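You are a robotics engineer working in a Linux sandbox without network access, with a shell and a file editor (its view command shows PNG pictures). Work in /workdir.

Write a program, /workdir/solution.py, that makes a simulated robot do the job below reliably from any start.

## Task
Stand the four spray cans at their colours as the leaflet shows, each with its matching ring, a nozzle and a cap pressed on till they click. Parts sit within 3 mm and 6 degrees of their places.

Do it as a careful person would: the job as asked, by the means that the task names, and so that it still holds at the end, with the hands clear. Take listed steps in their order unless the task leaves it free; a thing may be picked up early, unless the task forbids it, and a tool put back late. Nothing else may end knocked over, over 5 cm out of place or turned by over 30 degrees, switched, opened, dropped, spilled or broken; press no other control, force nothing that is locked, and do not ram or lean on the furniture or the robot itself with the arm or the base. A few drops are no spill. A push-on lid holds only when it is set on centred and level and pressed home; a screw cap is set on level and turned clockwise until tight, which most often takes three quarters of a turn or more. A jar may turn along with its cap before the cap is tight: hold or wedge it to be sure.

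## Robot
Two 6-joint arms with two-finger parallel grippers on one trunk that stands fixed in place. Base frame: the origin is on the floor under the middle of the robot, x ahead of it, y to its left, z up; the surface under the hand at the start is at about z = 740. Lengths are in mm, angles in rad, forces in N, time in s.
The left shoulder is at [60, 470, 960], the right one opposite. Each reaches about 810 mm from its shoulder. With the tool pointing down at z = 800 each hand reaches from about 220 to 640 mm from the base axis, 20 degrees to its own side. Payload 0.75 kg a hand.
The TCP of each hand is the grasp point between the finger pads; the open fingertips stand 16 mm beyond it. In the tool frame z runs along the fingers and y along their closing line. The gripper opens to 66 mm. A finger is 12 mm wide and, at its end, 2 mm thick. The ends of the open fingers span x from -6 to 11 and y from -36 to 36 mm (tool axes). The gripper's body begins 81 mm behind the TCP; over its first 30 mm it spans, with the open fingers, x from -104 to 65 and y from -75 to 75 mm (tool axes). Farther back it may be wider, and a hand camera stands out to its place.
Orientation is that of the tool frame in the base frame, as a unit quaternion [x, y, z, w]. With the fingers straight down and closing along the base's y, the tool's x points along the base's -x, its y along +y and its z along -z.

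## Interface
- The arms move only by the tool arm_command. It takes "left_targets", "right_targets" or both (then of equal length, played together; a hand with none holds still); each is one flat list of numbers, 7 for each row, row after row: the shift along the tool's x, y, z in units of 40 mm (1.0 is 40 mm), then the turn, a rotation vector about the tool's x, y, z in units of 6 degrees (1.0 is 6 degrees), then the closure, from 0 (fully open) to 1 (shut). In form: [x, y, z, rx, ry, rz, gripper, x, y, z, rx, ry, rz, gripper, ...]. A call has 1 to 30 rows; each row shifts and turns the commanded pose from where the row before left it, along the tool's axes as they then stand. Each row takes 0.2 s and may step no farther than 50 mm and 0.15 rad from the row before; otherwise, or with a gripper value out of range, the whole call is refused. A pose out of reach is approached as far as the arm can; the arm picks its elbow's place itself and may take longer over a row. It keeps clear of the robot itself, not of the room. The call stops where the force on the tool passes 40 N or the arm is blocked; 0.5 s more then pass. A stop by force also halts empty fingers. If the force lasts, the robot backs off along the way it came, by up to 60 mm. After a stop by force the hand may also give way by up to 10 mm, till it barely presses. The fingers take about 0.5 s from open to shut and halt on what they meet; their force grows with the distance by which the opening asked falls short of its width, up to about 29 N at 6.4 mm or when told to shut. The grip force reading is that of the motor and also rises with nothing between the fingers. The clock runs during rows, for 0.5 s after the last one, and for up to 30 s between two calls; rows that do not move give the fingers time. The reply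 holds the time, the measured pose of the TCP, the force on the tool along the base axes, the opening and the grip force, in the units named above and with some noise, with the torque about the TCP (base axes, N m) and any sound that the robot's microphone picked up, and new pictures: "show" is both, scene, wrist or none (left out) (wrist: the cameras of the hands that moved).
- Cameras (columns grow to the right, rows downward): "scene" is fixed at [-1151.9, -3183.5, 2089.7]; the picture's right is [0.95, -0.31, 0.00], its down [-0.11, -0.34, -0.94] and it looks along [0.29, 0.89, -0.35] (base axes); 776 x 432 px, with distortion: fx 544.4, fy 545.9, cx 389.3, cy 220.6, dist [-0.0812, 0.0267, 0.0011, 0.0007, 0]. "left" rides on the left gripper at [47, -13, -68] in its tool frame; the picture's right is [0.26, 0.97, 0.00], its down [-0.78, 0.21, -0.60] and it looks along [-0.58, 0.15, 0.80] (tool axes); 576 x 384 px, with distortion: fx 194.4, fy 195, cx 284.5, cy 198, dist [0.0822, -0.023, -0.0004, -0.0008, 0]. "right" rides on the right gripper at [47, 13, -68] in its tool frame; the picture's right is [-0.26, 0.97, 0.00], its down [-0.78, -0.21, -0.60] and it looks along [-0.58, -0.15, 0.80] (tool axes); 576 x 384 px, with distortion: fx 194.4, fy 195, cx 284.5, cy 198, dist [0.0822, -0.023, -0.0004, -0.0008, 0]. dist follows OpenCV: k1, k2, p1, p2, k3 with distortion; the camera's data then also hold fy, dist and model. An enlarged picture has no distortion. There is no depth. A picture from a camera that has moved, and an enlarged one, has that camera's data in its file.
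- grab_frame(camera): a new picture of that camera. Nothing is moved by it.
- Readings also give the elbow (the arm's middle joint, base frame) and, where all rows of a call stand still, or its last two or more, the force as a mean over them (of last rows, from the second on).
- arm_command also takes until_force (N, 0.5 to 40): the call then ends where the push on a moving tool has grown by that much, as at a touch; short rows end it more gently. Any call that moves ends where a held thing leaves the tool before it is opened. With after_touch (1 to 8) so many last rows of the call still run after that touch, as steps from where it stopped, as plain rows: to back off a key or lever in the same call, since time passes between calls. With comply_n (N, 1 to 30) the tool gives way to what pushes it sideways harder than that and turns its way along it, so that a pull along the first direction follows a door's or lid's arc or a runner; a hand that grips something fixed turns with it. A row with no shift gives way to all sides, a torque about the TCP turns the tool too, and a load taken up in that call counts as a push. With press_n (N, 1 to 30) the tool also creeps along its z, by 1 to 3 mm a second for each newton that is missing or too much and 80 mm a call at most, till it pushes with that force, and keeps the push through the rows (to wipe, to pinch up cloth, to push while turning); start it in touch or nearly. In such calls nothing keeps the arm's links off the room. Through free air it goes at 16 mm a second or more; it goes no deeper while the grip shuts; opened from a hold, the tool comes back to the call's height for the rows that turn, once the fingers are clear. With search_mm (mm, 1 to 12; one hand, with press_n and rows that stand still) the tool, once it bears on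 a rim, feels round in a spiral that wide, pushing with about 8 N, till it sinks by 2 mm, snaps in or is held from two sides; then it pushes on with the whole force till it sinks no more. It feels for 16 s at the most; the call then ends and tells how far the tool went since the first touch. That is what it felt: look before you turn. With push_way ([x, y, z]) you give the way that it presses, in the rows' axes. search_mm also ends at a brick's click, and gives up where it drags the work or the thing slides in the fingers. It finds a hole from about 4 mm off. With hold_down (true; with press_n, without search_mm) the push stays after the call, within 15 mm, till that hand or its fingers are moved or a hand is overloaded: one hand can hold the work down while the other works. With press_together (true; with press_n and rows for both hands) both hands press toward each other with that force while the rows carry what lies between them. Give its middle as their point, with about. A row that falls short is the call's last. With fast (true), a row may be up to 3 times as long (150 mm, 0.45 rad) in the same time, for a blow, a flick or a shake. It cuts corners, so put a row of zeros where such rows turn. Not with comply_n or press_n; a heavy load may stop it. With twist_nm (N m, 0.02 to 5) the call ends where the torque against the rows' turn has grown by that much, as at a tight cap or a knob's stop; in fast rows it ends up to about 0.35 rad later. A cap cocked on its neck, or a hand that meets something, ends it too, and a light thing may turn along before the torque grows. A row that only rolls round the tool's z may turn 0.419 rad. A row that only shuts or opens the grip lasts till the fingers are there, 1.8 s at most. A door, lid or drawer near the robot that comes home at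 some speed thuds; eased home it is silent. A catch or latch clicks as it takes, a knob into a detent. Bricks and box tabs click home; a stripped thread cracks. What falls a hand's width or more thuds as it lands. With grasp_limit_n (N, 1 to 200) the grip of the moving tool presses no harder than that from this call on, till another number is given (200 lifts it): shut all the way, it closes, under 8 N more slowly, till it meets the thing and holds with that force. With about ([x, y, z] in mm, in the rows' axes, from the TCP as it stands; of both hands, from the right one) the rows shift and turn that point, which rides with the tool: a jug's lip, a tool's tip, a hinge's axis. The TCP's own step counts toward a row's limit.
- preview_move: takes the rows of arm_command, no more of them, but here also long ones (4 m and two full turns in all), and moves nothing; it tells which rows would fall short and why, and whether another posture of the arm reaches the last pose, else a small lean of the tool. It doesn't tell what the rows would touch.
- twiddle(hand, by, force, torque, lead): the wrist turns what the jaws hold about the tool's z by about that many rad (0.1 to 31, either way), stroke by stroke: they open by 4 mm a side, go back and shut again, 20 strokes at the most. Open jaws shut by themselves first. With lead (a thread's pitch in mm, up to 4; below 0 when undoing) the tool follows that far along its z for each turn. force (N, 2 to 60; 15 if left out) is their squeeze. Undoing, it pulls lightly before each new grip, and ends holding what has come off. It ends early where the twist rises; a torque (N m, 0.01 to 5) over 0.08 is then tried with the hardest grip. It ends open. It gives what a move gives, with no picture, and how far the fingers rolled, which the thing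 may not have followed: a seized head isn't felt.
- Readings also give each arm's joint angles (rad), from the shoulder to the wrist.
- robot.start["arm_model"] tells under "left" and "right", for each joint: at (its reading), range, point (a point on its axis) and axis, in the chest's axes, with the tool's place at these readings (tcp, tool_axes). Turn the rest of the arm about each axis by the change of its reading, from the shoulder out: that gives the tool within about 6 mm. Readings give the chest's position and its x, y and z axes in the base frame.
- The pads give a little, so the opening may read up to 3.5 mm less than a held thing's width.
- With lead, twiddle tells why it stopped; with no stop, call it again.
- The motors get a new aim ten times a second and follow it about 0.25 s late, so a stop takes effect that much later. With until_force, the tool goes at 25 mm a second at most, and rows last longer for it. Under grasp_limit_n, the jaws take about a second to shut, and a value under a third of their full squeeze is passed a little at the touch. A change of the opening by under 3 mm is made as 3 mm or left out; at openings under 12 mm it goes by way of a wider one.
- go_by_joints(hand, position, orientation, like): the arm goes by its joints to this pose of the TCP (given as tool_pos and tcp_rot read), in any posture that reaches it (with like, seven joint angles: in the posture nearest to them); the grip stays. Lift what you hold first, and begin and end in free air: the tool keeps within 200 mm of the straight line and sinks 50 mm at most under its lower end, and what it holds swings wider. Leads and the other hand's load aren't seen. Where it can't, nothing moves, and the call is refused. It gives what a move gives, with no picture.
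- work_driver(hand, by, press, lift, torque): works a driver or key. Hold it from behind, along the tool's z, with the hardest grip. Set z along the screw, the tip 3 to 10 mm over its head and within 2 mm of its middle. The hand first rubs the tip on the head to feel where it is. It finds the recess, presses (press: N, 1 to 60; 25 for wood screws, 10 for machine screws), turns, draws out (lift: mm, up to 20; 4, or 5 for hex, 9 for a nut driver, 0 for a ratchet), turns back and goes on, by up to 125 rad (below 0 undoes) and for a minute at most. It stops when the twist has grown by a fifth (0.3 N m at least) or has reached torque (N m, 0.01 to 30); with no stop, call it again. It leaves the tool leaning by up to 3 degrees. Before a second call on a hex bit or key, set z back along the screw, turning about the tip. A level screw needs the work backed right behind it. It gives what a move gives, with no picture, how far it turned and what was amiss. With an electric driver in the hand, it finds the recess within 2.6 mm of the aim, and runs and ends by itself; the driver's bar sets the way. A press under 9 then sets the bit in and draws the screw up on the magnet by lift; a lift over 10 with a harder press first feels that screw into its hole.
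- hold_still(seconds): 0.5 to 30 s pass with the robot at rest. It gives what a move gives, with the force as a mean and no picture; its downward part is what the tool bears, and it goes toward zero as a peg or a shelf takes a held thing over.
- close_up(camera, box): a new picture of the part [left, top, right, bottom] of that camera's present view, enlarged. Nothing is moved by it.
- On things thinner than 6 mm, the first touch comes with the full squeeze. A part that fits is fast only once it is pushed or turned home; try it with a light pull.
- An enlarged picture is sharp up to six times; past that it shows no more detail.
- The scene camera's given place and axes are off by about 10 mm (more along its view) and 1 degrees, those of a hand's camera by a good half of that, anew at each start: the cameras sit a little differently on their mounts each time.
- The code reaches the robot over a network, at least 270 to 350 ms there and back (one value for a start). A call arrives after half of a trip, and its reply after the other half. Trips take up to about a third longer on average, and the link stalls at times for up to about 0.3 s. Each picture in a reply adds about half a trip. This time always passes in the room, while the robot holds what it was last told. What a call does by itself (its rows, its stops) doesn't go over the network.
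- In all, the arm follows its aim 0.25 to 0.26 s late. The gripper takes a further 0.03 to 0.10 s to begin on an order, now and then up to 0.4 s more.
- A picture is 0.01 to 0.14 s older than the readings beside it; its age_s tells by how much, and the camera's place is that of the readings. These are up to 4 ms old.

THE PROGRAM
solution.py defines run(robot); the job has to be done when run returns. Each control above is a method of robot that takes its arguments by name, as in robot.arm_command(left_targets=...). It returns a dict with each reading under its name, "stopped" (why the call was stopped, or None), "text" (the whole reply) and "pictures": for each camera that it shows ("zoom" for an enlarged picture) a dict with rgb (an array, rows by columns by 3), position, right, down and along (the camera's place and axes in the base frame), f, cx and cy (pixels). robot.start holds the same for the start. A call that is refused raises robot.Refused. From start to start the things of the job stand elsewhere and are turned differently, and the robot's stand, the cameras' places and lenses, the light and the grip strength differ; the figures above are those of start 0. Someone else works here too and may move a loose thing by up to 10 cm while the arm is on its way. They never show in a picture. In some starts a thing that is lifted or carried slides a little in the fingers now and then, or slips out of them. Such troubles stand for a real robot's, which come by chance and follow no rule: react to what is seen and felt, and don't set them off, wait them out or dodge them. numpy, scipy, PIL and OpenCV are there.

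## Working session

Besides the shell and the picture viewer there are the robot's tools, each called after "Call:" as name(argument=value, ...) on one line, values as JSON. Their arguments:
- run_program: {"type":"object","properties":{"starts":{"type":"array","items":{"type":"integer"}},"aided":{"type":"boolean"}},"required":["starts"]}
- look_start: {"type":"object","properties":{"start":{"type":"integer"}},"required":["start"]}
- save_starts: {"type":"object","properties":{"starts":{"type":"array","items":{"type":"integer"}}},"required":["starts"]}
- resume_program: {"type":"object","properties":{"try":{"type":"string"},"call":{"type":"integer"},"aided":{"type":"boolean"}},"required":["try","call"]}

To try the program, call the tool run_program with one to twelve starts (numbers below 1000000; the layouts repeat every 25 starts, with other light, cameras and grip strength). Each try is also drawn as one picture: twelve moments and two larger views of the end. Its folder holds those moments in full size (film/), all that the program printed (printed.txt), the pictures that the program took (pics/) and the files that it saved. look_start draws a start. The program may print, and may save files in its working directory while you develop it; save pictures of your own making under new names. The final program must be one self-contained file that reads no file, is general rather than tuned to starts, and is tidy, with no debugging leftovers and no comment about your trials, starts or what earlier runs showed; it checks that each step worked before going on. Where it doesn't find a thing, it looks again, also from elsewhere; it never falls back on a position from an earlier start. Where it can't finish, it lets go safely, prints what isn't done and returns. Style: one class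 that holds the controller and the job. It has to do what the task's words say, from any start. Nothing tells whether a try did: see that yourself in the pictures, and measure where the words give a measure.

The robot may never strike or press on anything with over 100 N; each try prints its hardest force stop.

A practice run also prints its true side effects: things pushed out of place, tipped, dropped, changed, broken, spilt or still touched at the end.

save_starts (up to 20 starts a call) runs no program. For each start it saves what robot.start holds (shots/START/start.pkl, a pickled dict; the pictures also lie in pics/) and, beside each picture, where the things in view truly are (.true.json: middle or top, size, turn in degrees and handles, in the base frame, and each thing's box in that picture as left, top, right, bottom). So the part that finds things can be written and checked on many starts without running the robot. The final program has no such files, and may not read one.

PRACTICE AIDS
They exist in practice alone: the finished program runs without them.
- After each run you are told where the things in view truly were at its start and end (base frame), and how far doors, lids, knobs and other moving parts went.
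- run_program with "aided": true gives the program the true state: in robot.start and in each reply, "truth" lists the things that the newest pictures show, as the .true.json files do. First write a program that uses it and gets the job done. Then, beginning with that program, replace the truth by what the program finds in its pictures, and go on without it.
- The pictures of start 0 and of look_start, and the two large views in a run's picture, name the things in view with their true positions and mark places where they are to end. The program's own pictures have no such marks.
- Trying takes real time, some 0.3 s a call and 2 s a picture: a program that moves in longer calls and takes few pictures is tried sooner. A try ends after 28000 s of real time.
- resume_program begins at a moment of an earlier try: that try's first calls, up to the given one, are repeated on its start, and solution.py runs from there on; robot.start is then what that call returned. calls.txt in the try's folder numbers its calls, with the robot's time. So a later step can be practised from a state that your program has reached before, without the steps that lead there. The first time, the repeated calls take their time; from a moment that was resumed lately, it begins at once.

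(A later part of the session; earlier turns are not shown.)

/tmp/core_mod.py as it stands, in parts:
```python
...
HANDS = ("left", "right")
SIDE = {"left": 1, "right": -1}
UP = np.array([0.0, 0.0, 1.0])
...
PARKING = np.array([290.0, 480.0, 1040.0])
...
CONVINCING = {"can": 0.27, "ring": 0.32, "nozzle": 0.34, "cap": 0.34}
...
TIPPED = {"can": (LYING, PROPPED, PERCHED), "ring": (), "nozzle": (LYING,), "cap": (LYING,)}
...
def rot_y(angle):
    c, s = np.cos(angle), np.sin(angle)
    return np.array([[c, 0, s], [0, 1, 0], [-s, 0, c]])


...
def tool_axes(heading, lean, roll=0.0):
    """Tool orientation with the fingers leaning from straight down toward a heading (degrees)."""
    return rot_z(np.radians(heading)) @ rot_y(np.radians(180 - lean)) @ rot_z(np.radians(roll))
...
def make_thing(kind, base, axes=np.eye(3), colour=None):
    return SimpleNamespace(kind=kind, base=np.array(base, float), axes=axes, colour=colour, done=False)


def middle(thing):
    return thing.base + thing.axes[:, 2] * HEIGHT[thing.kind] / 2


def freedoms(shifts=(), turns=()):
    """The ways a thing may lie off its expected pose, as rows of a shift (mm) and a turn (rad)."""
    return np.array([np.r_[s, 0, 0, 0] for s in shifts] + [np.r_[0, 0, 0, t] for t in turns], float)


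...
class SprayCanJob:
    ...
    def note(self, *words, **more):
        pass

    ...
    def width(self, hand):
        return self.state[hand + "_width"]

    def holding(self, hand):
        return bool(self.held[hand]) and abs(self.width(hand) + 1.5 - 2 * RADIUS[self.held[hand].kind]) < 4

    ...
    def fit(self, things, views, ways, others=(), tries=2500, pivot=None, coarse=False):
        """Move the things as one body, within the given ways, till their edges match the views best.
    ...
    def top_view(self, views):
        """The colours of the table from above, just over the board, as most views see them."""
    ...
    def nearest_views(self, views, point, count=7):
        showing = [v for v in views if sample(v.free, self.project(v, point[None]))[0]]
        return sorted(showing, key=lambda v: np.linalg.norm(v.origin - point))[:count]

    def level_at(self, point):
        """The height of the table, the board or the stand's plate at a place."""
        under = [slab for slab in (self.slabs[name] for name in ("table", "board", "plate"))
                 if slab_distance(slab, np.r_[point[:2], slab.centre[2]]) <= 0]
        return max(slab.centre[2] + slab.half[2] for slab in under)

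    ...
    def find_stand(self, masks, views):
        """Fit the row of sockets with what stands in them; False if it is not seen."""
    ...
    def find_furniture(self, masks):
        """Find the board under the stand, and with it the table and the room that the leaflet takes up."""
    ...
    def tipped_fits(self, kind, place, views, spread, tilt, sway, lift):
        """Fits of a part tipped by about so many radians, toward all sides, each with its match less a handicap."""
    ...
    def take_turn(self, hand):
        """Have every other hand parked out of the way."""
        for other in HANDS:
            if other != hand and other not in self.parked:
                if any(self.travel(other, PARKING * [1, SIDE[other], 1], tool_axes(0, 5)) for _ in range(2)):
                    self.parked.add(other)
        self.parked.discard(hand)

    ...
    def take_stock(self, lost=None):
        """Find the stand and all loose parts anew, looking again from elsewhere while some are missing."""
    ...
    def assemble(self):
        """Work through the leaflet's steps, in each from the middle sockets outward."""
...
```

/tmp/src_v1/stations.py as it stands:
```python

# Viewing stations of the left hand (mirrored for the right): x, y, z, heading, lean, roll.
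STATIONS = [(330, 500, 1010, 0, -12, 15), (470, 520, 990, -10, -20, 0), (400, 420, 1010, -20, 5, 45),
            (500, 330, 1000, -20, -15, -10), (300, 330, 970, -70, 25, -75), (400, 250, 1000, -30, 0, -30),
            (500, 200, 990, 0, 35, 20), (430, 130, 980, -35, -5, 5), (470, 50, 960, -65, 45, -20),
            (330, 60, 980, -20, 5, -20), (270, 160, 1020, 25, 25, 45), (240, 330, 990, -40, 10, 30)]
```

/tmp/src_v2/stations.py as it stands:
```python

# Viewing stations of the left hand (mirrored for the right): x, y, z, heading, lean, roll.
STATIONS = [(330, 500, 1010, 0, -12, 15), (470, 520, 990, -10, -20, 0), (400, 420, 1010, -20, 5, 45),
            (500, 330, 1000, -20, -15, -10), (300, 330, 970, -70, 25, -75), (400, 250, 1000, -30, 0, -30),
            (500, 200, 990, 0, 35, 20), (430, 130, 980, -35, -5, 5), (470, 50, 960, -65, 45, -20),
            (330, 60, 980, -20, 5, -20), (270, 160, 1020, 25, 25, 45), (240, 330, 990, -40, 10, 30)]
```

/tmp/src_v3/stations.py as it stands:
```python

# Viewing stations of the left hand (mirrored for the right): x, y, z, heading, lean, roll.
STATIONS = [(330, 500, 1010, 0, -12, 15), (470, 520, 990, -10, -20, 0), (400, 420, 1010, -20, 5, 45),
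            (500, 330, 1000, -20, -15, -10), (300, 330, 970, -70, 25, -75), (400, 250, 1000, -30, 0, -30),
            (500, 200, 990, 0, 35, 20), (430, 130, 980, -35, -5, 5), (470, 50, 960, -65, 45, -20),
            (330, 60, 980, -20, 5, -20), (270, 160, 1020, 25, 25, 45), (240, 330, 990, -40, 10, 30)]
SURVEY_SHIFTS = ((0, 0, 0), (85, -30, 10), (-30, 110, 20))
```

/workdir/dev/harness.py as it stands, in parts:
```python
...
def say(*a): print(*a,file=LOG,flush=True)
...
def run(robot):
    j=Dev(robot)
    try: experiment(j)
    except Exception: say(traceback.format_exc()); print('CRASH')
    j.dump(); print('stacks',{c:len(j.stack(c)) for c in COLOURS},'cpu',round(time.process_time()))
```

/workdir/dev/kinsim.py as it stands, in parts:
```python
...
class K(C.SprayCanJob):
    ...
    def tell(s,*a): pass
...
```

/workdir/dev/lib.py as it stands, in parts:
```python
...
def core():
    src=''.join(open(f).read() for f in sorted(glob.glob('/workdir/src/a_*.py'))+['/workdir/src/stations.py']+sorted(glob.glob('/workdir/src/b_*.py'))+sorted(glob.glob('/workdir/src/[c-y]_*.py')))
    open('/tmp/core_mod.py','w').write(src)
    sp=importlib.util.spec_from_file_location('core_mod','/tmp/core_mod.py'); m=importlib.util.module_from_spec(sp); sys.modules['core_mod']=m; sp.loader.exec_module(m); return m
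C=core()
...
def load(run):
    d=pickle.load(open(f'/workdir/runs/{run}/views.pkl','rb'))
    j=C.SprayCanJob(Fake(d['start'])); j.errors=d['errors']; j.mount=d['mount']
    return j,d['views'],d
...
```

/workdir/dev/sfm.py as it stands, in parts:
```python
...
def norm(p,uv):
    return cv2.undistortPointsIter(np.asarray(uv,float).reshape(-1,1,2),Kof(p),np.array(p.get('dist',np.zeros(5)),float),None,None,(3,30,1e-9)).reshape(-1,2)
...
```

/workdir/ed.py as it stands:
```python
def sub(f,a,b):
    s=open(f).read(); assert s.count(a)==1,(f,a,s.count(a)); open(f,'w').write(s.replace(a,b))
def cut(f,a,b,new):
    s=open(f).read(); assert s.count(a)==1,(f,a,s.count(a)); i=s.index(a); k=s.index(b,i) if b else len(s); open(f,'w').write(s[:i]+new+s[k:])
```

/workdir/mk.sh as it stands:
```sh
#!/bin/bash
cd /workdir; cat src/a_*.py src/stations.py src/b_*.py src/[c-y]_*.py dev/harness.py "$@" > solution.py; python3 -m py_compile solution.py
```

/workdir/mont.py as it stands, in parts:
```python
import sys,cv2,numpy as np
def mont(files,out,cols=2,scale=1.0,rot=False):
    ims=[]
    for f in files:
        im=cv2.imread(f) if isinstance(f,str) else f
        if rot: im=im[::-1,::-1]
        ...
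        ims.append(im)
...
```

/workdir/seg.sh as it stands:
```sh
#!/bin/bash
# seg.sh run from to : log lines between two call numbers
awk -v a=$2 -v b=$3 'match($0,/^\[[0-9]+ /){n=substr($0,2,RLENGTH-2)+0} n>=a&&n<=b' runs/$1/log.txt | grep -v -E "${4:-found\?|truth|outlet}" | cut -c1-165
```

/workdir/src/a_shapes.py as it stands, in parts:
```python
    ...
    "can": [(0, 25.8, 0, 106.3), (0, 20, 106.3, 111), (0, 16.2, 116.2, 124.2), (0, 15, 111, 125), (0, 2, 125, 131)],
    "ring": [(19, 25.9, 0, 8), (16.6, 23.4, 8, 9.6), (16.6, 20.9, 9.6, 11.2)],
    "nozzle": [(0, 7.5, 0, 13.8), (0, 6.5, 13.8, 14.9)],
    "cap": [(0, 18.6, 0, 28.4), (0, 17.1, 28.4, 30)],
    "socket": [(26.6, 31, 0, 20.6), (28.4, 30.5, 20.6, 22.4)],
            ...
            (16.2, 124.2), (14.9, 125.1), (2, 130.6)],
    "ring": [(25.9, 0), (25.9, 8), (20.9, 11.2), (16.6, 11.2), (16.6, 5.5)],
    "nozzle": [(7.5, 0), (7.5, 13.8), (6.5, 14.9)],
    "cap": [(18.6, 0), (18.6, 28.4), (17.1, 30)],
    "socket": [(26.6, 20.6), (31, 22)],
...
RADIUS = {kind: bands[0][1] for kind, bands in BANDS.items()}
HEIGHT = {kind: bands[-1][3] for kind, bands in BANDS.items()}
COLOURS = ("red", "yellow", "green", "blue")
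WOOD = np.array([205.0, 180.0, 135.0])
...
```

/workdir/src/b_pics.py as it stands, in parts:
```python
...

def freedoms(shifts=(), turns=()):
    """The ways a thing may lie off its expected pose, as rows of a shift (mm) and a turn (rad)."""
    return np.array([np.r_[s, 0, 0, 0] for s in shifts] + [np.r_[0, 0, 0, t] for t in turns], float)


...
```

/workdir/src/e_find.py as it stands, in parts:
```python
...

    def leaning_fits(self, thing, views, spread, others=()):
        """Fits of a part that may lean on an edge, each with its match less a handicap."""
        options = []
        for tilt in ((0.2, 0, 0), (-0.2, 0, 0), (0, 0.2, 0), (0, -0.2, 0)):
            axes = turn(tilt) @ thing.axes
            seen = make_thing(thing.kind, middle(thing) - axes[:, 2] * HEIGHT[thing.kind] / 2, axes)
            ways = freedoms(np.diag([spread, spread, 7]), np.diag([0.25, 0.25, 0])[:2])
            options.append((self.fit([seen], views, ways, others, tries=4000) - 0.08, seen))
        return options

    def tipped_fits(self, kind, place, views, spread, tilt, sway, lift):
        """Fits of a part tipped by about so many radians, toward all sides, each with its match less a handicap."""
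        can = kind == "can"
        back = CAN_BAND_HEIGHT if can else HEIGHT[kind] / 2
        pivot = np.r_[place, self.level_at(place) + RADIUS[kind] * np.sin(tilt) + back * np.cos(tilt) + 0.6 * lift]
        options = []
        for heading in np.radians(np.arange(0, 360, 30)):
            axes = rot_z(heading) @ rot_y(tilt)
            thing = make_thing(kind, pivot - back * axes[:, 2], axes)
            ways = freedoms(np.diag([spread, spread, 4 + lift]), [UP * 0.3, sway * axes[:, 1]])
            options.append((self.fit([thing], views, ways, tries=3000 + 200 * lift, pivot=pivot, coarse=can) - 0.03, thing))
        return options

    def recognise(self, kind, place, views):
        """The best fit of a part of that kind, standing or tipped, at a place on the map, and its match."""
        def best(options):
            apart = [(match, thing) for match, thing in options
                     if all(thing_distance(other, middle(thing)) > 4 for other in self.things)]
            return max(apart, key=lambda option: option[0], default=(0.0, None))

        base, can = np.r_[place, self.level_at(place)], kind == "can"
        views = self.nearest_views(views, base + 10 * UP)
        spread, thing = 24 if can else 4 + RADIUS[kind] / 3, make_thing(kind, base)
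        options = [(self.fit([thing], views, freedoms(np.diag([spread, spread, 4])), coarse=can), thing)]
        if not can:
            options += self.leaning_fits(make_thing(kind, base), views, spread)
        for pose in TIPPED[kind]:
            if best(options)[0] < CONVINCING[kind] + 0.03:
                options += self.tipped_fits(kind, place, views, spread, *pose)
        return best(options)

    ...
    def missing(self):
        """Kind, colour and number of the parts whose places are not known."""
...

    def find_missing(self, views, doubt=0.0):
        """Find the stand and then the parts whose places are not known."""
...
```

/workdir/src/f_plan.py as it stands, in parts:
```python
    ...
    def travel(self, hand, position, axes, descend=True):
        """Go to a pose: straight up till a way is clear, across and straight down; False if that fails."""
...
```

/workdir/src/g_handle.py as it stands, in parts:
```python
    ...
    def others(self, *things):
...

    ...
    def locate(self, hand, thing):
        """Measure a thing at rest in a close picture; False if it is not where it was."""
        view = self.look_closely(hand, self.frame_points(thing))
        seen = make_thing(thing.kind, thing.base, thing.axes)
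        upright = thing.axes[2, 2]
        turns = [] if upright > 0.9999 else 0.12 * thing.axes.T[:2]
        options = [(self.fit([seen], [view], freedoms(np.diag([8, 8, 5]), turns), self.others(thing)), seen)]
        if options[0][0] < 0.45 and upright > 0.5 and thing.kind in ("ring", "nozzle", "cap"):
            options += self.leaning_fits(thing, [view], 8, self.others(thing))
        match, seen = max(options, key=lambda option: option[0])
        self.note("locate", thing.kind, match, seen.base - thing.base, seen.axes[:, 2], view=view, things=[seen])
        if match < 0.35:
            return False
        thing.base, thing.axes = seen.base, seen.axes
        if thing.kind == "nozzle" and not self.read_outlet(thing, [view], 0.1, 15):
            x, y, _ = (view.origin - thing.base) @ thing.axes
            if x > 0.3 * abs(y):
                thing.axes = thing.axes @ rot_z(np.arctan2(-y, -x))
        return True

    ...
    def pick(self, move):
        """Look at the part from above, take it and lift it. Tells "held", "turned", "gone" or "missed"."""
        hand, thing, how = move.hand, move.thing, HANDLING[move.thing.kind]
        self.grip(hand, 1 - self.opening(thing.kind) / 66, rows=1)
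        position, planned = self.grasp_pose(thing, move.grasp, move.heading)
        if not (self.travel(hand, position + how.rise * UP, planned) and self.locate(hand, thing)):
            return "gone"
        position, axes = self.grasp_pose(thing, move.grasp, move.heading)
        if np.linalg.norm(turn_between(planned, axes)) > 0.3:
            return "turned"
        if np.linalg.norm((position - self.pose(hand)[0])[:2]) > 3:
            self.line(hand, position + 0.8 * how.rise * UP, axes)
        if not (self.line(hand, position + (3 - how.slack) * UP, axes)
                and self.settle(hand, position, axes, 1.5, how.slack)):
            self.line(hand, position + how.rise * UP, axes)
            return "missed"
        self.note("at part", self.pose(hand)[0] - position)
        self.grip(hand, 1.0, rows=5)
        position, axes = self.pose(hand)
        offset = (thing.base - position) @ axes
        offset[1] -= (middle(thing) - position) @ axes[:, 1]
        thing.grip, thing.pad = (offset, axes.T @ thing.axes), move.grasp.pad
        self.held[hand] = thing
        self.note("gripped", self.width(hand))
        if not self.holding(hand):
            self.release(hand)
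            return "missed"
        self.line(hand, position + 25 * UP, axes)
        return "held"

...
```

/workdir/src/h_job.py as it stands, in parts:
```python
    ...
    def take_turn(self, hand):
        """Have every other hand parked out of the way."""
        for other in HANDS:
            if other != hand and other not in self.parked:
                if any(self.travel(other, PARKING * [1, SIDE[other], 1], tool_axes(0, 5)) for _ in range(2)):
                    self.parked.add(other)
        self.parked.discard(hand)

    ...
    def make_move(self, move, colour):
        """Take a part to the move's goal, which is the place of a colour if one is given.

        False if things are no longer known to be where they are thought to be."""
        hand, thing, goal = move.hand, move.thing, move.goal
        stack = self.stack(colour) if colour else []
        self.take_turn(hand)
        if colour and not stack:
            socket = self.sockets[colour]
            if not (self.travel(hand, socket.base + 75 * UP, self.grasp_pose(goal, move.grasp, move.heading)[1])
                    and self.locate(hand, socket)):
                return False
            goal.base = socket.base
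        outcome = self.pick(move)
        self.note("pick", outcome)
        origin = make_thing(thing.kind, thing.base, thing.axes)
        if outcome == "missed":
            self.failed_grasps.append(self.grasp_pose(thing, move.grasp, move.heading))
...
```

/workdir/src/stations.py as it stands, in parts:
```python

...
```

```bash
cd /workdir && cp -r src /tmp/src_v4 && python3 - <<'E'
from ed import *
f='src/a_shapes.py'
sub(f,'"ring": [(19, 25.9, 0, 8), (16.6, 23.4, 8, 9.6), (16.6, 20.9, 9.6, 11.2)],','"ring": [(22.4, 25.9, 0, 8), (16.6, 23.4, 5.5, 9.6), (16.6, 20.9, 9.6, 11.2)],')
sub(f,'"cap": [(0, 18.6, 0, 28.4), (0, 17.1, 28.4, 30)],','"cap": [(16.5, 18.6, 0, 28.4), (0, 17.1, 27.5, 30)],')
sub(f,'"ring": [(25.9, 0), (25.9, 8),','"ring": [(22.4, 0), (25.9, 0), (25.9, 8),')
sub(f,'"nozzle": [(7.5, 0), (7.5, 13.8)','"nozzle": [(2.8, 0), (7.5, 0), (7.5, 13.8)')
sub(f,'"cap": [(18.6, 0), (18.6, 28.4)','"cap": [(16.5, 0), (18.6, 0), (18.6, 28.4)')
E
cat > dev/t40.py <<'E'
from lib import *
from types import SimpleNamespace as NS
import re
def both(j,v,t,others):
    out=[]
    for flip in (0,1):
        ax=t.axes@C.rot_y(np.pi*flip)
        s=C.make_thing(t.kind,C.middle(t)-ax[:,2]*C.HEIGHT[t.kind]/2,ax)
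        turns=[] if abs(ax[2,2])>.9999 else .12*ax.T[:2]
        out.append((j.fit([s],[v],C.freedoms(np.diag([8,8,5]),turns),others),s))
    return out
def test(run,ns=None):
    j,V,d=load(run)
    if ns is None:
        ns=[(int(m.group(2)),m.group(1)) for m in re.finditer(r'locate (ring|nozzle|cap) .* v(\d+)',open(f'/workdir/runs/{run}/log.txt').read())]
    res={}
    for n,kind in ns:
        v=V[n]
        t=min([t for t in v.things if t.kind==kind],key=lambda t:np.linalg.norm(t.base-v.tcp))
        o=both(j,v,t,[x for x in v.things if x is not t])
        res.setdefault(kind,[]).append('%d:%+.0f %.2f/%.2f'%(n,t.axes[2,2],o[0][0],o[1][0]))
    for k,r in res.items(): print(run,k,' '.join(r))
test('022_start17',[(n,'ring') for n in (34,35,36)]+[(n,'nozzle') for n in (44,45,46)]+[(n,'cap') for n in (55,56,57)])
test('022_start9',[(n,'cap') for n in (45,46,47,50,51,52)]+[(n,'nozzle') for n in (38,39,40)])
for r in sys.argv[1:]: test(r)
E
cd dev && python3 t40.py 021_start14 021_start15 021_start3 021_start6 018_start10 018_start11 018_start13
```

```text
022_start17 ring 34:-1 0.66/0.40 35:-1 0.60/0.31 36:-1 0.59/0.36
022_start17 nozzle 44:+0 0.74/0.52 45:+0 0.78/0.66 46:+0 0.67/0.58
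022_start17 cap 55:+0 0.61/0.52 56:+0 0.54/0.49 57:+0 0.57/0.49
022_start9 cap 45:-1 0.72/0.60 46:-1 0.73/0.66 47:-1 0.71/0.58 50:+0 0.64/0.55 51:+0 0.74/0.61 52:+0 0.72/0.59
022_start9 nozzle 38:+0 0.69/0.55 39:+0 0.80/0.73 40:+0 0.77/0.67
021_start14 ring 116:+1 0.89/0.45 119:+1 0.86/0.39 122:+1 0.87/0.37 125:+1 0.87/0.43
021_start14 nozzle 128:+1 0.80/0.75 130:+1 0.76/0.59 133:+1 0.91/0.69 136:+1 0.81/0.69 139:+1 0.77/0.69
021_start14 cap 142:+1 0.90/0.51 147:+1 0.91/0.55 150:+1 0.92/0.74 152:+1 0.80/0.47 155:+1 0.77/0.57 157:+1 0.81/0.60
021_start15 ring 55:+1 0.95/0.24 58:+1 0.92/0.47 61:+1 0.89/0.24 64:+1 0.91/0.48
021_start15 nozzle 67:+1 0.85/0.73 68:+1 0.86/0.64 69:+1 0.87/0.64 72:+1 0.85/0.75 75:+1 0.89/0.83 76:+1 0.85/0.77 79:+1 0.93/0.78 80:+1 0.94/0.81
021_start15 cap 87:+1 0.81/0.52 90:+1 0.95/0.68 93:+1 0.95/0.63 96:+1 1.02/0.80
021_start3 ring 54:+1 0.85/0.43 57:+1 0.89/0.45 60:+1 0.90/0.46 63:+1 0.84/0.42
021_start3 nozzle 66:+1 0.81/0.63 69:+1 0.90/0.79 71:+1 0.81/0.65 74:+1 0.86/0.71 77:+1 0.90/0.76
021_start3 cap 80:+1 0.88/0.47 83:+1 0.89/0.64 85:+1 0.72/0.50 88:+1 0.79/0.48 91:+1 0.87/0.63
021_start6 ring 52:+1 0.74/0.37 55:+1 0.79/0.43 58:+1 0.80/0.41 61:+1 0.72/0.38
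021_start6 nozzle 64:+1 0.66/0.53 67:+1 0.10/0.08 98:+1 0.83/0.73 99:+1 0.76/0.74 102:+1 0.69/0.58 103:+1 0.60/0.51 106:+1 0.64/0.57 107:+1 0.78/0.70
021_start6 cap 114:+1 0.89/0.65 117:+1 0.81/0.62 120:+1 0.79/0.50 123:+1 0.91/0.73 125:+1 0.70/0.57
018_start10 ring 44:+1 0.06/0.07 69:+1 0.90/0.47 71:+1 0.77/0.34 74:+1 0.83/0.41 77:+1 0.83/0.41 80:+1 0.76/0.39
018_start10 nozzle 83:+1 0.74/0.65 85:+1 0.78/0.60 88:+1 0.84/0.60 91:+1 0.81/0.61 94:+1 0.87/0.73
018_start10 cap 97:+1 0.71/0.45 100:+1 0.76/0.57 102:+1 0.80/0.48 105:+1 0.90/0.55 108:+1 0.73/0.53
018_start11 ring 44:+1 0.83/0.34 47:+1 0.98/0.23 50:+1 0.84/0.42 53:+1 0.82/0.39
018_start11 nozzle 56:+1 0.84/0.61 59:+1 0.89/0.76 62:+1 0.75/0.66 65:+1 0.84/0.79
018_start11 cap 68:+1 0.75/0.42 71:+1 0.81/0.64 73:+1 0.96/0.59 76:+1 0.84/0.59 79:+1 0.84/0.59
018_start13 ring 46:+1 0.91/0.42 49:+1 0.90/0.41 52:+1 0.89/0.45 55:+1 0.87/0.44
018_start13 nozzle 58:+1 0.80/0.68 61:+1 0.83/0.67 64:+1 0.94/0.78 69:+1 0.89/0.79
018_start13 cap 72:+1 0.73/0.45 77:+1 0.90/0.60 80:+1 0.92/0.68 83:+1 0.90/0.73
```

```bash
cd /workdir && grep -h -E "out of reach|short by" runs/0{18,19,20,21,22}_*/log.txt | cut -c1-330 | head -20; grep -B6 -A6 "short by" runs/022_start17/log.txt | cut -c1-220
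```

```text
   ! 751 arm_command ['left hand out of reach, approached as far as the arm can: row 5 (row 5: joint 2 at its end (1 is at the shoulder); short by 9.0 mm and 0.052 rad)']
   ! 752 arm_command ['left hand out of reach, approached as far as the arm can: row 5 (row 5: joint 2 at its end (1 is at the shoulder); short by 10.0 mm and 0.017 rad)']
   ! 753 arm_command ['left hand out of reach, approached as far as the arm can: row 5 (row 5: joint 2 at its end (1 is at the shoulder); short by 4.0 mm and 0.0 rad)']
   ! 754 arm_command ['left hand out of reach, approached as far as the arm can: row 5 (row 5: joint 2 at its end (1 is at the shoulder); short by 6.0 mm and 0.017 rad)']
   ! 758 arm_command ['left hand out of reach, approached as far as the arm can: row 5 (row 5: joint 2 at its end (1 is at the shoulder); short by 4.0 mm and 0.0 rad)']
   ! 763 arm_command ['left hand out of reach, approached as far as the arm can: row 4 (row 4: joint 2 at its end (1 is at the shoulder); short by 8.0 mm and 0.035 rad)']
   ! 764 arm_command ['left hand out of reach, approached as far as the arm can: row 5 (row 5: joint 2 at its end (1 is at the shoulder); short by 7.0 mm and 0.017 rad)']
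   ! 765 arm_command ['left hand out of reach, approached as far as the arm can: row 5 (row 5: joint 2 at its end (1 is at the shoulder); short by 5.0 mm and 0.0 rad)']
   ! 766 arm_command ['left hand out of reach, approached as far as the arm can: row 5 (row 5: joint 2 at its end (1 is at the shoulder); short by 4.0 mm and 0.0 rad)']
   ! 767 arm_command ['left hand out of reach, approached as far as the arm can: row 5 (row 5: joint 2 at its end (1 is at the shoulder); short by 4.0 mm and 0.0 rad)']
   ! 770 arm_command ['left hand out of reach, approached as far as the arm can: row 5 (row 5: joint 2 at its end (1 is at the shoulder); short by 4.0 mm and 0.0 rad)']
   ! 779 arm_command ['left hand out of reach, approached as far as the arm can: row 4 (row 4: joint 2 at its end (1 is at the shoulder); short by 4.0 mm and 0.017 rad)']
   ! 785 arm_command ['left hand out of reach, approached as far as the arm can: row 3 (row 3: joint 2 at its end (1 is at the shoulder); short by 9.0 mm and 0.0 rad)']
   ! 786 arm_command ['left hand out of reach, approached as far as the arm can: row 5 (row 5: joint 2 at its end (1 is at the shoulder); short by 10.0 mm and 0.0 rad)']
   ! 788 arm_command ['left hand out of reach, approached as far as the arm can: row 4 (row 4: joint 2 at its end (1 is at the shoulder); short by 10.0 mm and 0.017 rad)']
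   ! 789 arm_command ['left hand out of reach, approached as far as the arm can: row 6 (row 6: joint 2 at its end (1 is at the shoulder); short by 9.0 mm and 0.0 rad)']
   ! 790 arm_command ['left hand out of reach, approached as far as the arm can: row 6 (row 6: joint 2 at its end (1 is at the shoulder); short by 5.0 mm and 0.0 rad)']
   ! 791 arm_command ['left hand out of reach, approached as far as the arm can: row 5 (row 5: joint 2 at its end (1 is at the shoulder); short by 3.0 mm and 0.0 rad)']
   ! 801 arm_command ['left hand out of reach, approached as far as the arm can: row 8 (row 8: joint 5 at its end (1 is at the shoulder); short by 9.0 mm and 0.017 rad)']
   ! 802 arm_command ['left hand out of reach, approached as far as the arm can: row 19 (row 19: joint 5 at its end (1 is at the shoulder); short by 11.0 mm and 0.017 rad)']
[124 t243] odd ring v35
   truth blue colour ring [400.0, -359.0, 754.0] tilt 180 yaw -76.0
[125 t246] ROWS swing [ 0.12  0.18  2.38  1.09  0.39 -1.73] [ 0.29  0.15  2.57 -0.13 -0.28  0.08] 
[128 t254] odd ring v36
   truth blue colour ring [400.0, -359.0, 754.0] tilt 180 yaw -76.0
FLIP nozzle 32.770907888979934 right 9 50 60 [ 334.73 -194.73  753.16] [ 0.71 -0.71  0.  ] False
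   ! 130 arm_command ["right hand out of reach, approached as far as the arm can: row 7 (row 7: the arm can't take that pose from this posture; short by 4.0 mm and 0.0 rad)"]
[131 t280] pick gone 
  ok False
   ! 132 arm_command ["right hand out of reach, approached as far as the arm can: row 1 (row 1: the arm can't take that pose from this posture; short by 13.0 mm and 0.017 rad)"]
[134 t282] odd nozzle v37
[138 t291] odd nozzle v38
   truth white nozzle [385.0, -24.0, 755.0] tilt 0 yaw 47.0
[142 t297] odd nozzle v39
   truth white nozzle [385.0, -24.0, 755.0] tilt 0 yaw 47.0
FLIP nozzle 22.042063132780587 left 11.5 5 210 [340.     0.   745.66] [0. 0. 1.] False
--
[288 t680] ROWS swing [ 0.27  0.45  1.89  0.7   0.46 -1.19] [ 0.4   0.4   2.09  0.64 -0.06 -0.6 ] 
[291 t685] odd cap v57
   truth black safety cap [483.0, -313.0, 763.0] tilt 0 yaw 91.0
   truth black safety cap [484.0, -381.0, 763.0] tilt 0 yaw 95.0
   truth black safety cap [509.0, -286.0, 767.0] tilt 90 yaw -33.0
   truth black safety cap [540.0, -457.0, 759.0] tilt 14 yaw 79.0
   ! 292 arm_command ["right hand out of reach, approached as far as the arm can: row 3 (row 3: the arm can't take that pose from this posture; short by 11.0 mm and 0.017 rad)"]
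```

```bash
cd /workdir && for r in runs/0{18,19,20,21,22}_*; do echo -n "$(basename $r): "; grep -h -E "out of reach" $r/log.txt | sed -E 's/.*\(row [0-9]+: ([^;(]*).*short by ([0-9.]+) mm.*/\1 \2/' | sort | uniq -c | tr '\n' ';' | tr -s ' '; echo; done; ./seg.sh 021_start6 775 850 | head -60
```

```text
018_start10: 
018_start11: 
018_start13: 
018_start3: 
019_start14:  3 joint 2 at its end 10.0; 1 joint 2 at its end 3.0; 6 joint 2 at its end 4.0; 2 joint 2 at its end 5.0; 1 joint 2 at its end 6.0; 1 joint 2 at its end 7.0; 1 joint 2 at its end 8.0; 3 joint 2 at its end 9.0; 1 joint 5 at its end 11.0; 1 joint 5 at its end 9.0; 1 the arm is stretched 36.0; 1 the arm is stretched 9.0;
019_start15: 
019_start16: 
019_start6:  1 joint 4 at its end 5.0; 2 the arm would meet the robot's body 10.0; 1 the arm would meet the robot's body 18.0; 2 the arm would meet the robot's body 3.0; 1 the arm would meet the robot's body 32.0; 6 the arm would meet the robot's body 4.0; 1 the arm would meet the robot's body 46.0; 9 the arm would meet the robot's body 5.0; 9 the arm would meet the robot's body 6.0; 4 the arm would meet the robot's body 7.0; 1 the arm would meet the robot's body 9.0;
020_start6: 
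021_start14: 
021_start15:  1 joint 6 at its end 2.0; 1 joint 6 at its end 5.0;
021_start3: 
021_start6:  1 joint 6 at its end 1.0; 1 joint 6 at its end 6.0;
022_start17:  1 the arm can't take that pose from this posture 11.0; 1 the arm can't take that pose from this posture 13.0; 1 the arm can't take that pose from this posture 4.0;
022_start9:  1 the arm can't take that pose from this posture 15.0;
[777 t1488] held cap 0.68 0.63 [1.11 1.43 0.04] [0.01 0.01 1.  ] v126
[778 t1488] target 0.66 [-1.16  1.89  1.  ] v127
hover 779 t1491.6 l [-0.56  0.24 26.2 ] [ 0.06  0.17 -0.01] F [-2.5, 1.4, -1.4] w 36.0 31.6
  lower 780 t1493.5 l [-0.21  0.75 17.02] [0.17 0.01 0.26] F [-3.6, 2.0, -1.1] w 36.0 31.2
  lower 781 t1495.5 l [-0.51  0.18  8.1 ] [ 0.18  0.21 -0.07] F [-3.1, 2.4, -2.1] w 36.0 31.7
  lower 782 t1497.3 l [0.59 0.03 0.52] [ 0.11 -0.13  0.09] F [-0.6, -0.5, 0.6] w 35.6 31.4
  press 12 783 t1498.7 l [-0.08 -0.02 -0.06] [0.03 0.01 0.08] F [-0.4, 0.9, 4.7] w 35.6 32.0
  press 18 784 t1500.2 l [ 0.06  0.   -0.92] [-0.11 -0.06  0.09] F [-3.4, 2.3, 7.6] w 35.6 31.6
   ! 785 arm_command ['heard: snap']
  press 24 785 t1501.5 l [-0.08  0.6  -1.86] [0.07 0.13 0.35] F [0.1, 1.1, 14.9] w 35.6 31.6
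[788 t1507] delivered True 
```

```bash
cd /workdir && python3 - <<'E'
from ed import *
sub('src/b_pics.py','''def freedoms(''','''def upended(thing):
    """The same thing in the same place, turned end over end."""
    return make_thing(thing.kind, 2 * middle(thing) - thing.base, thing.axes * [1, -1, -1])


def freedoms(''')
sub('src/e_find.py','''        spread, thing = 24 if can else 4 + RADIUS[kind] / 3, make_thing(kind, base)
        options = [(self.fit([thing], views, freedoms(np.diag([spread, spread, 4])), coarse=can), thing)]
        if not can:
            options += self.leaning_fits(make_thing(kind, base), views, spread)
''','''        spread, thing = 24 if can else 4 + RADIUS[kind] / 3, make_thing(kind, base)
        options = self.endwise_fits(thing, views, freedoms(np.diag([spread, spread, 4])), coarse=can)
        if not can:
            options += self.leaning_fits(thing, views, spread)
''')
sub('src/e_find.py','''    def leaning_fits(''','''    def endwise_fits(self, thing, views, ways, others=(), coarse=False):
        """Fits of a thing as it is thought to be and, less a handicap, of a small part turned end over end."""
        poses = [make_thing(thing.kind, thing.base, thing.axes)] + [upended(thing)] * (thing.kind in SMALL_PARTS)
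        return [(self.fit([seen], views, ways, others, coarse=coarse) - 0.04 * i, seen) for i, seen in enumerate(poses)]

    def leaning_fits(''')
sub('src/a_shapes.py','COLOURS = (','SMALL_PARTS = ("ring", "nozzle", "cap")\nCOLOURS = (')
cut('src/g_handle.py','''        seen = make_thing(thing.kind, thing.base, thing.axes)
        upright = thing.axes[2, 2]''','''        match, seen = max(options, key=lambda option: option[0])
        self.note("locate"''','''        upright, others = abs(thing.axes[2, 2]), self.others(thing)
        rolled = 8 if upright > 0.5 else 15
        ways = freedoms(np.diag([rolled, rolled, 5]), [] if upright > 0.9999 else 0.015 * rolled * thing.axes.T[:2])
        options = self.endwise_fits(thing, [view], ways, others, coarse=upright < 0.5)
        if max(match for match, _ in options) < 0.45 and upright > 0.5 and thing.kind in SMALL_PARTS:
            options += self.leaning_fits(thing, [view], 8, others)
''')
sub('src/g_handle.py','''        if not (self.travel(hand, position + how.rise * UP, planned) and self.locate(hand, thing)):''','''        if not (self.go(hand, position + how.rise * UP, planned) and self.locate(hand, thing)):''')
sub('src/h_job.py','''                if any(self.travel(other, PARKING * [1, SIDE[other], 1], tool_axes(0, 5)) for _ in range(2)):''','''                if self.go(other, PARKING * [1, SIDE[other], 1], tool_axes(0, 5)):''')
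sub('src/h_job.py','''            if not (self.travel(hand, socket.base + 75 * UP''','''            if not (self.go(hand, socket.base + 75 * UP''')
open('src/f_plan.py','a').write('''
    def go(self, hand, position, axes):
        """Take the empty hand to a pose, setting out anew from wherever it halts."""
        return any(self.travel(hand, position, axes) for _ in range(3))
''')
E
cat > dev/t41.py <<'E'
from lib import *
import time
def test(run):
    j,V,d=load(run)
    S=[v for v in V if v.rgb.shape[:2]==(384,576) and abs(v.f-d['start']['pictures'][v.hand]['f'])<1]
    first=V[:30]; last=V[-30:]
    for views in (first,last):
        j.things=[]
        t0=time.time(); j.find_missing(views)
        T={}
        for v in views:
            for t in v.truth: T[t['name'],tuple(t['centre'])]=t
        out=[]
        for t in T.values():
            k=t['name'].split()[-1]
            if k in C.HANDLING:
                m=[x for x in j.things if x.kind==k and np.linalg.norm(C.middle(x)-t['centre'])<14]
                tilt=np.degrees(np.arccos(np.clip(m[0].axes[2,2],-1,1))) if m else None
                if t['tilt']>3 or not m or tilt>8: out.append((t['name'],t['centre'],t['tilt'],tilt and round(tilt)))
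        print(run,round(time.time()-t0),j.missing(),out)
        if not run.startswith('022'): break
for r in sys.argv[1:]: test(r)
E
cd dev && (python3 t41.py 022_start17 021_start14 021_start15 & python3 t41.py 022_start9 021_start3 021_start6; wait)
```

```text
022_start9 65 [] []
022_start9 68 [] [('black safety cap', [418.0, -301.0, 763.0], 180, np.float64(0.0)), ('black safety cap', [384.0, -368.0, 767.0], 90, 14), ('white nozzle', [362.0, -173.0, 756.0], 90, np.float64(0.0))]
021_start3 51 [] [('yellow spray can', [584.0, 432.0, 766.0], 90, 90)]
021_start6 55 [] [('yellow spray can', [449.0, 540.0, 766.0], 90, 90), ('black safety cap', [440.0, -356.0, 759.0], 15, 14)]
022_start17 58 [] [('blue spray can', [389.0, 453.0, 766.0], 90, 90), ('black safety cap', [540.0, -457.0, 759.0], 14, 14)]
022_start17 65 [] [('blue spray can', [389.0, 453.0, 766.0], 90, 90), ('black safety cap', [509.0, -286.0, 767.0], 90, 90), ('black safety cap', [540.0, -457.0, 759.0], 14, 13), ('white nozzle', [364.0, -213.0, 756.0], 90, np.float64(0.0)), ('blue colour ring', [400.0, -359.0, 754.0], 180, 180)]
021_start14 79 [] [('blue spray can', [477.0, 543.0, 766.0], 90, 90)]
021_start15 43 [] [('black safety cap', [398.0, -406.0, 759.0], 15, 15), ('black safety cap', [497.0, -398.0, 761.0], 22, 21)]
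```

```bash
cd /workdir && cat > dev/t42.py <<'E'
from lib import *
import time
def test(run):
    j,V,d=load(run)
    views=V[-30:] if run.startswith('022') else V[:30]
    j.find_stand(j.top_view(views),views); j.find_furniture(j.top_view(views))
    T={}
    for v in views:
        for t in v.truth: T[t['name'],tuple(t['centre'])]=t
    for t in T.values():
        kind=t['name'].split()[-1]
        if kind not in ('nozzle','cap'): continue
        place=np.array(t['centre'][:2])+[1.,-1]
        base=np.r_[place,j.level_at(place)]
        vs=j.nearest_views(views,base+10*C.UP); spread=4+C.RADIUS[kind]/3; th=C.make_thing(kind,base)
        e=j.endwise_fits(th,vs,C.freedoms(np.diag([spread,spread,4])))
        l=j.leaning_fits(th,vs,spread)
        y=j.tipped_fits(kind,place,vs,spread,*C.LYING)
        print(run,kind,t['tilt'],'up %.2f flip %.2f lean %.2f lie %.2f'%(e[0][0],e[1][0],max(o[0] for o in l),max(o[0] for o in y)))
for r in sys.argv[1:]: test(r)
E
cd dev && (python3 t42.py 022_start17 021_start15 > /tmp/a.txt & python3 t42.py 022_start9 021_start6 >/tmp/b.txt; wait; cat /tmp/a.txt /tmp/b.txt)
```

```text
022_start17 cap 0 up 0.56 flip 0.51 lean 0.50 lie 0.31
022_start17 cap 0 up 0.66 flip 0.61 lean 0.60 lie 0.37
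022_start17 cap 90 up 0.33 flip 0.28 lean 0.27 lie 0.43
022_start17 cap 14 up 0.49 flip 0.44 lean 0.51 lie 0.35
022_start17 nozzle 90 up 0.45 flip 0.36 lean 0.40 lie 0.44
022_start17 nozzle 0 up 0.66 flip 0.53 lean 0.59 lie 0.35
022_start17 nozzle 0 up 0.66 flip 0.53 lean 0.59 lie 0.34
022_start17 nozzle 0 up 0.67 flip 0.54 lean 0.60 lie 0.36
021_start15 cap 0 up 0.84 flip 0.75 lean 0.76 lie 0.37
021_start15 cap 15 up 0.56 flip 0.50 lean 0.62 lie 0.30
021_start15 cap 0 up 0.73 flip 0.69 lean 0.65 lie 0.38
021_start15 nozzle 0 up 0.70 flip 0.54 lean 0.63 lie 0.41
021_start15 cap 22 up 0.51 flip 0.46 lean 0.73 lie 0.39
021_start15 nozzle 0 up 0.60 flip 0.45 lean 0.53 lie 0.38
021_start15 nozzle 0 up 0.68 flip 0.53 lean 0.60 lie 0.35
021_start15 nozzle 0 up 0.57 flip 0.41 lean 0.50 lie 0.36
022_start9 cap 180 up 0.78 flip 0.73 lean 0.70 lie 0.36
022_start9 cap 0 up 0.81 flip 0.74 lean 0.73 lie 0.41
022_start9 cap 90 up 0.39 flip 0.34 lean 0.44 lie 0.65
022_start9 cap 0 up 0.63 flip 0.58 lean 0.56 lie 0.34
022_start9 nozzle 90 up 0.51 flip 0.42 lean 0.45 lie 0.55
022_start9 nozzle 0 up 0.74 flip 0.58 lean 0.68 lie 0.38
022_start9 nozzle 0 up 0.77 flip 0.62 lean 0.71 lie 0.38
022_start9 nozzle 0 up 0.74 flip 0.57 lean 0.68 lie 0.40
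021_start6 nozzle 0 up 0.53 flip 0.41 lean 0.46 lie 0.28
021_start6 cap 0 up 0.72 flip 0.66 lean 0.65 lie 0.38
021_start6 nozzle 0 up 0.59 flip 0.45 lean 0.52 lie 0.36
021_start6 cap 0 up 0.70 flip 0.63 lean 0.62 lie 0.35
021_start6 nozzle 0 up 0.39 flip 0.26 lean 0.34 lie 0.24
021_start6 cap 0 up 0.73 flip 0.66 lean 0.66 lie 0.39
021_start6 nozzle 0 up 0.53 flip 0.38 lean 0.47 lie 0.28
021_start6 cap 15 up 0.52 flip 0.46 lean 0.57 lie 0.29
```

```bash
cd /workdir && python3 - <<'E'
from ed import *
f='src/e_find.py'
sub(f,'''            options.append((self.fit([thing], views, ways, tries=3000 + 200 * lift, pivot=pivot, coarse=can) - 0.03, thing))
''','''            match = self.fit([thing], views, ways, tries=3000 + 200 * lift, pivot=pivot, coarse=can)
            options.append((match - 0.03 * can, thing))
''')
sub(f,'''            if best(options)[0] < CONVINCING[kind] + 0.03:''','''            if best(options)[0] < (0.3 if can else 0.6):''')
sub('src/g_handle.py','''        if max(match for match, _ in options) < 0.45 and upright > 0.5 and thing.kind in SMALL_PARTS:
            options += self.leaning_fits(thing, [view], 8, others)
''','''        if max(match for match, _ in options) < 0.6 and upright > 0.5 and thing.kind in SMALL_PARTS:
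            options += self.leaning_fits(thing, [view], 8, others)
            for pose in TIPPED[thing.kind]:
                options += self.tipped_fits(thing.kind, middle(thing)[:2], [view], 8, *pose)
''')
E
cat > dev/t43.py <<'E'
from lib import *
import time
def test(run,L):
    j,V,d=load(run)
    views=V[:30]
    j.find_stand(j.top_view(views),views); j.find_furniture(j.top_view(views))
    for n,kind,mode in L:
        v=V[n]
        t=min([t for t in v.things if t.kind==kind],key=lambda t:np.linalg.norm(t.base-v.tcp))
        tr=min([x for x in v.truth if kind in x['name']],key=lambda x:np.linalg.norm(np.array(x['centre'])-v.tcp))
        p=np.array(tr['centre'][:2])+[2.,-2] if mode else t.base[:2]
        th=C.make_thing(kind,np.r_[p,j.level_at(p)])
        j.things=[x for x in v.things if x is not t]+[th]
        j.look_closely=lambda *a:v
        j.note=lambda *a,**k: print(run,n,kind,'truth tilt',tr['tilt'],'->',round(a[2],2),a[4]) if a[0]=='locate' else 0
        j.locate(v.hand,th)
if sys.argv[1]=='a':
    test('022_start17',[(n,'ring',1) for n in (34,35,36)]+[(n,'nozzle',1) for n in (44,45,46)]+[(n,'cap',1) for n in (55,56,57)])
    test('018_start10',[(44,'ring',0)])
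else:
    test('022_start9',[(n,'cap',1) for n in (45,46,47,50,51,52)]+[(n,'nozzle',1) for n in (38,39,40)])
    test('021_start6',[(67,'nozzle',0),(103,'nozzle',1),(106,'nozzle',1)])
E
cd dev && (python3 t43.py a > /tmp/a.txt 2>&1 & python3 t43.py b >/tmp/b.txt 2>&1; wait; cat /tmp/a.txt /tmp/b.txt)
```

```text
Traceback (most recent call last):
  File "/workdir/dev/t43.py", line 18, in <module>
    test('022_start17',[(n,'ring',1) for n in (34,35,36)]+[(n,'nozzle',1) for n in (44,45,46)]+[(n,'cap',1) for n in (55,56,57)])
    ~~~~^^^^^^^^^^^^^^^^^^^^^^^^^^^^^^^^^^^^^^^^^^^^^^^^^^^^^^^^^^^^^^^^^^^^^^^^^^^^^^^^^^^^^^^^^^^^^^^^^^^^^^^^^^^^^^^^^^^^^^^^^
  File "/workdir/dev/t43.py", line 4, in test
    j,V,d=load(run)
          ~~~~^^^^^
  File "/workdir/dev/lib.py", line 13, in load
    j=C.SprayCanJob(Fake(d['start'])); j.errors=d['errors']; j.mount=d['mount']
      ^^^^^^^^^^^^^
AttributeError: module 'core_mod' has no attribute 'SprayCanJob'
Traceback (most recent call last):
  File "/workdir/dev/t43.py", line 21, in <module>
    test('022_start9',[(n,'cap',1) for n in (45,46,47,50,51,52)]+[(n,'nozzle',1) for n in (38,39,40)])
    ~~~~^^^^^^^^^^^^^^^^^^^^^^^^^^^^^^^^^^^^^^^^^^^^^^^^^^^^^^^^^^^^^^^^^^^^^^^^^^^^^^^^^^^^^^^^^^^^^^
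  File "/workdir/dev/t43.py", line 16, in test
    j.locate(v.hand,th)
    ~~~~~~~~^^^^^^^^^^^
  File "/tmp/core_mod.py", line 1036, in locate
    options = self.endwise_fits(thing, [view], ways, others, coarse=upright < 0.5)
  File "/tmp/core_mod.py", line 730, in endwise_fits
    return [(self.fit([seen], views, ways, others, coarse=coarse) - 0.04 * i, seen) for i, seen in enumerate(poses)]
             ~~~~~~~~^^^^^^^^^^^^^^^^^^^^^^^^^^^^^^^^^^^^^^^^^^^^
  File "/tmp/core_mod.py", line 612, in fit
    for blur in (3.0, 1.8) * coarse + (1.0, 0.6, 0.3, 0.15, 0.0):
                ~~~~~~~~~~~^~~~~~~~
TypeError: can't multiply sequence by non-int of type 'numpy.bool'
```

```bash
cd /workdir && python3 - <<'E'
from ed import *
sub('src/d_fit.py','for blur in (3.0, 1.8) * coarse + (1.0, 0.6, 0.3, 0.15, 0.0):','for blur in (3.0, 1.8, 1.0, 0.6, 0.3, 0.15, 0.0)[0 if coarse else 2:]:')
sub('dev/lib.py',"open('/tmp/core_mod.py','w').write(src)\n    sp=importlib.util.spec_from_file_location('core_mod','/tmp/core_mod.py')","p='/tmp/core_mod_%d.py'%os.getpid(); open(p,'w').write(src)\n    sp=importlib.util.spec_from_file_location('core_mod',p)")
E
cd dev && (python3 t43.py a > /tmp/a.txt 2>&1 & python3 t43.py b >/tmp/b.txt 2>&1; wait; cat /tmp/a.txt /tmp/b.txt)
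```

```text
022_start17 34 ring truth tilt 180 -> 0.63 [ 0.  0. -1.]
022_start17 35 ring truth tilt 180 -> 0.55 [ 0.  0. -1.]
022_start17 36 ring truth tilt 180 -> 0.55 [ 0.  0. -1.]
022_start17 44 nozzle truth tilt 90 -> 0.66 [0.5  0.87 0.  ]
022_start17 45 nozzle truth tilt 90 -> 0.77 [0.5  0.86 0.  ]
022_start17 46 nozzle truth tilt 90 -> 0.66 [0.51 0.86 0.  ]
022_start17 55 cap truth tilt 90 -> 0.61 [0.55 0.84 0.  ]
022_start17 56 cap truth tilt 90 -> 0.53 [0.55 0.84 0.  ]
022_start17 57 cap truth tilt 90 -> 0.57 [0.55 0.83 0.  ]
018_start10 44 ring truth tilt 0 -> 0.06 [0. 0. 1.]
022_start9 45 cap truth tilt 180 -> 0.67 [ 0.  0. -1.]
022_start9 46 cap truth tilt 180 -> 0.7 [ 0.  0. -1.]
022_start9 47 cap truth tilt 180 -> 0.67 [ 0.  0. -1.]
022_start9 50 cap truth tilt 90 -> 0.78 [0.54 0.84 0.  ]
022_start9 51 cap truth tilt 90 -> 0.75 [0.54 0.84 0.  ]
022_start9 52 cap truth tilt 90 -> 0.71 [0.54 0.84 0.  ]
022_start9 38 nozzle truth tilt 90 -> 0.67 [0.51 0.86 0.  ]
022_start9 39 nozzle truth tilt 90 -> 0.8 [0.52 0.86 0.  ]
022_start9 40 nozzle truth tilt 90 -> 0.76 [0.52 0.85 0.  ]
Traceback (most recent call last):
  File "/workdir/dev/t43.py", line 22, in <module>
    test('021_start6',[(67,'nozzle',0),(103,'nozzle',1),(106,'nozzle',1)])
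    ~~~~^^^^^^^^^^^^^^^^^^^^^^^^^^^^^^^^^^^^^^^^^^^^^^^^^^^^^^^^^^^^^^^^^^
  File "/workdir/dev/t43.py", line 10, in test
    tr=min([x for x in v.truth if kind in x['name']],key=lambda x:np.linalg.norm(np.array(x['centre'])-v.tcp))
ValueError: min() iterable argument is empty
```

```bash
cd /workdir && cat > dev/dropper.py <<'E'
def make_dropper(j,kinds,prob,most):
    rnd=np.random.default_rng(int(abs(j.state['left_tool_pos'][0]*10+j.state['right_tool_pos'][1]*37))+SEED)
    call=j.call; left={k:most for k in kinds}
    def dcall(name,**a):
        for hand in HANDS:
            t=j.held[hand]; key=hand+'_targets'
            if key in a and t and j.holding(hand) and left.get(t.kind,0)>0:
                R=np.array(a[key]).reshape(-1,7)
                if np.abs(R[:,:3]).sum()*40>40 and rnd.random()<prob:
                    left[t.kind]-=1
                    k=rnd.integers(0,max(len(R)-3,1)); R[k:,6]=1-min(2*RADIUS[t.kind]+9,66)/66
                    R=np.vstack([R,np.tile(np.r_[np.zeros(6),R[-1,6]],(3,1)),np.tile(np.r_[np.zeros(6),1],(5,1))])
                    o=call(name,**{key:R.ravel().tolist()})
                    say('DROPPED',j.ncall,t.kind,t.colour,j.pose(hand)[0],j.width(hand)); j.tell(t.kind)
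                    return o
        return call(name,**a)
    j.call=dcall
SEED=0
E
cat > dev/e9.py <<'E'
def experiment(j):
    j.take_stock()
    make_dropper(j,['ring','nozzle','cap'],.12,2)
    j.assemble(); j.take_turn(None)
E
./mk.sh dev/dropper.py dev/e9.py
```

```text
(no output)
```

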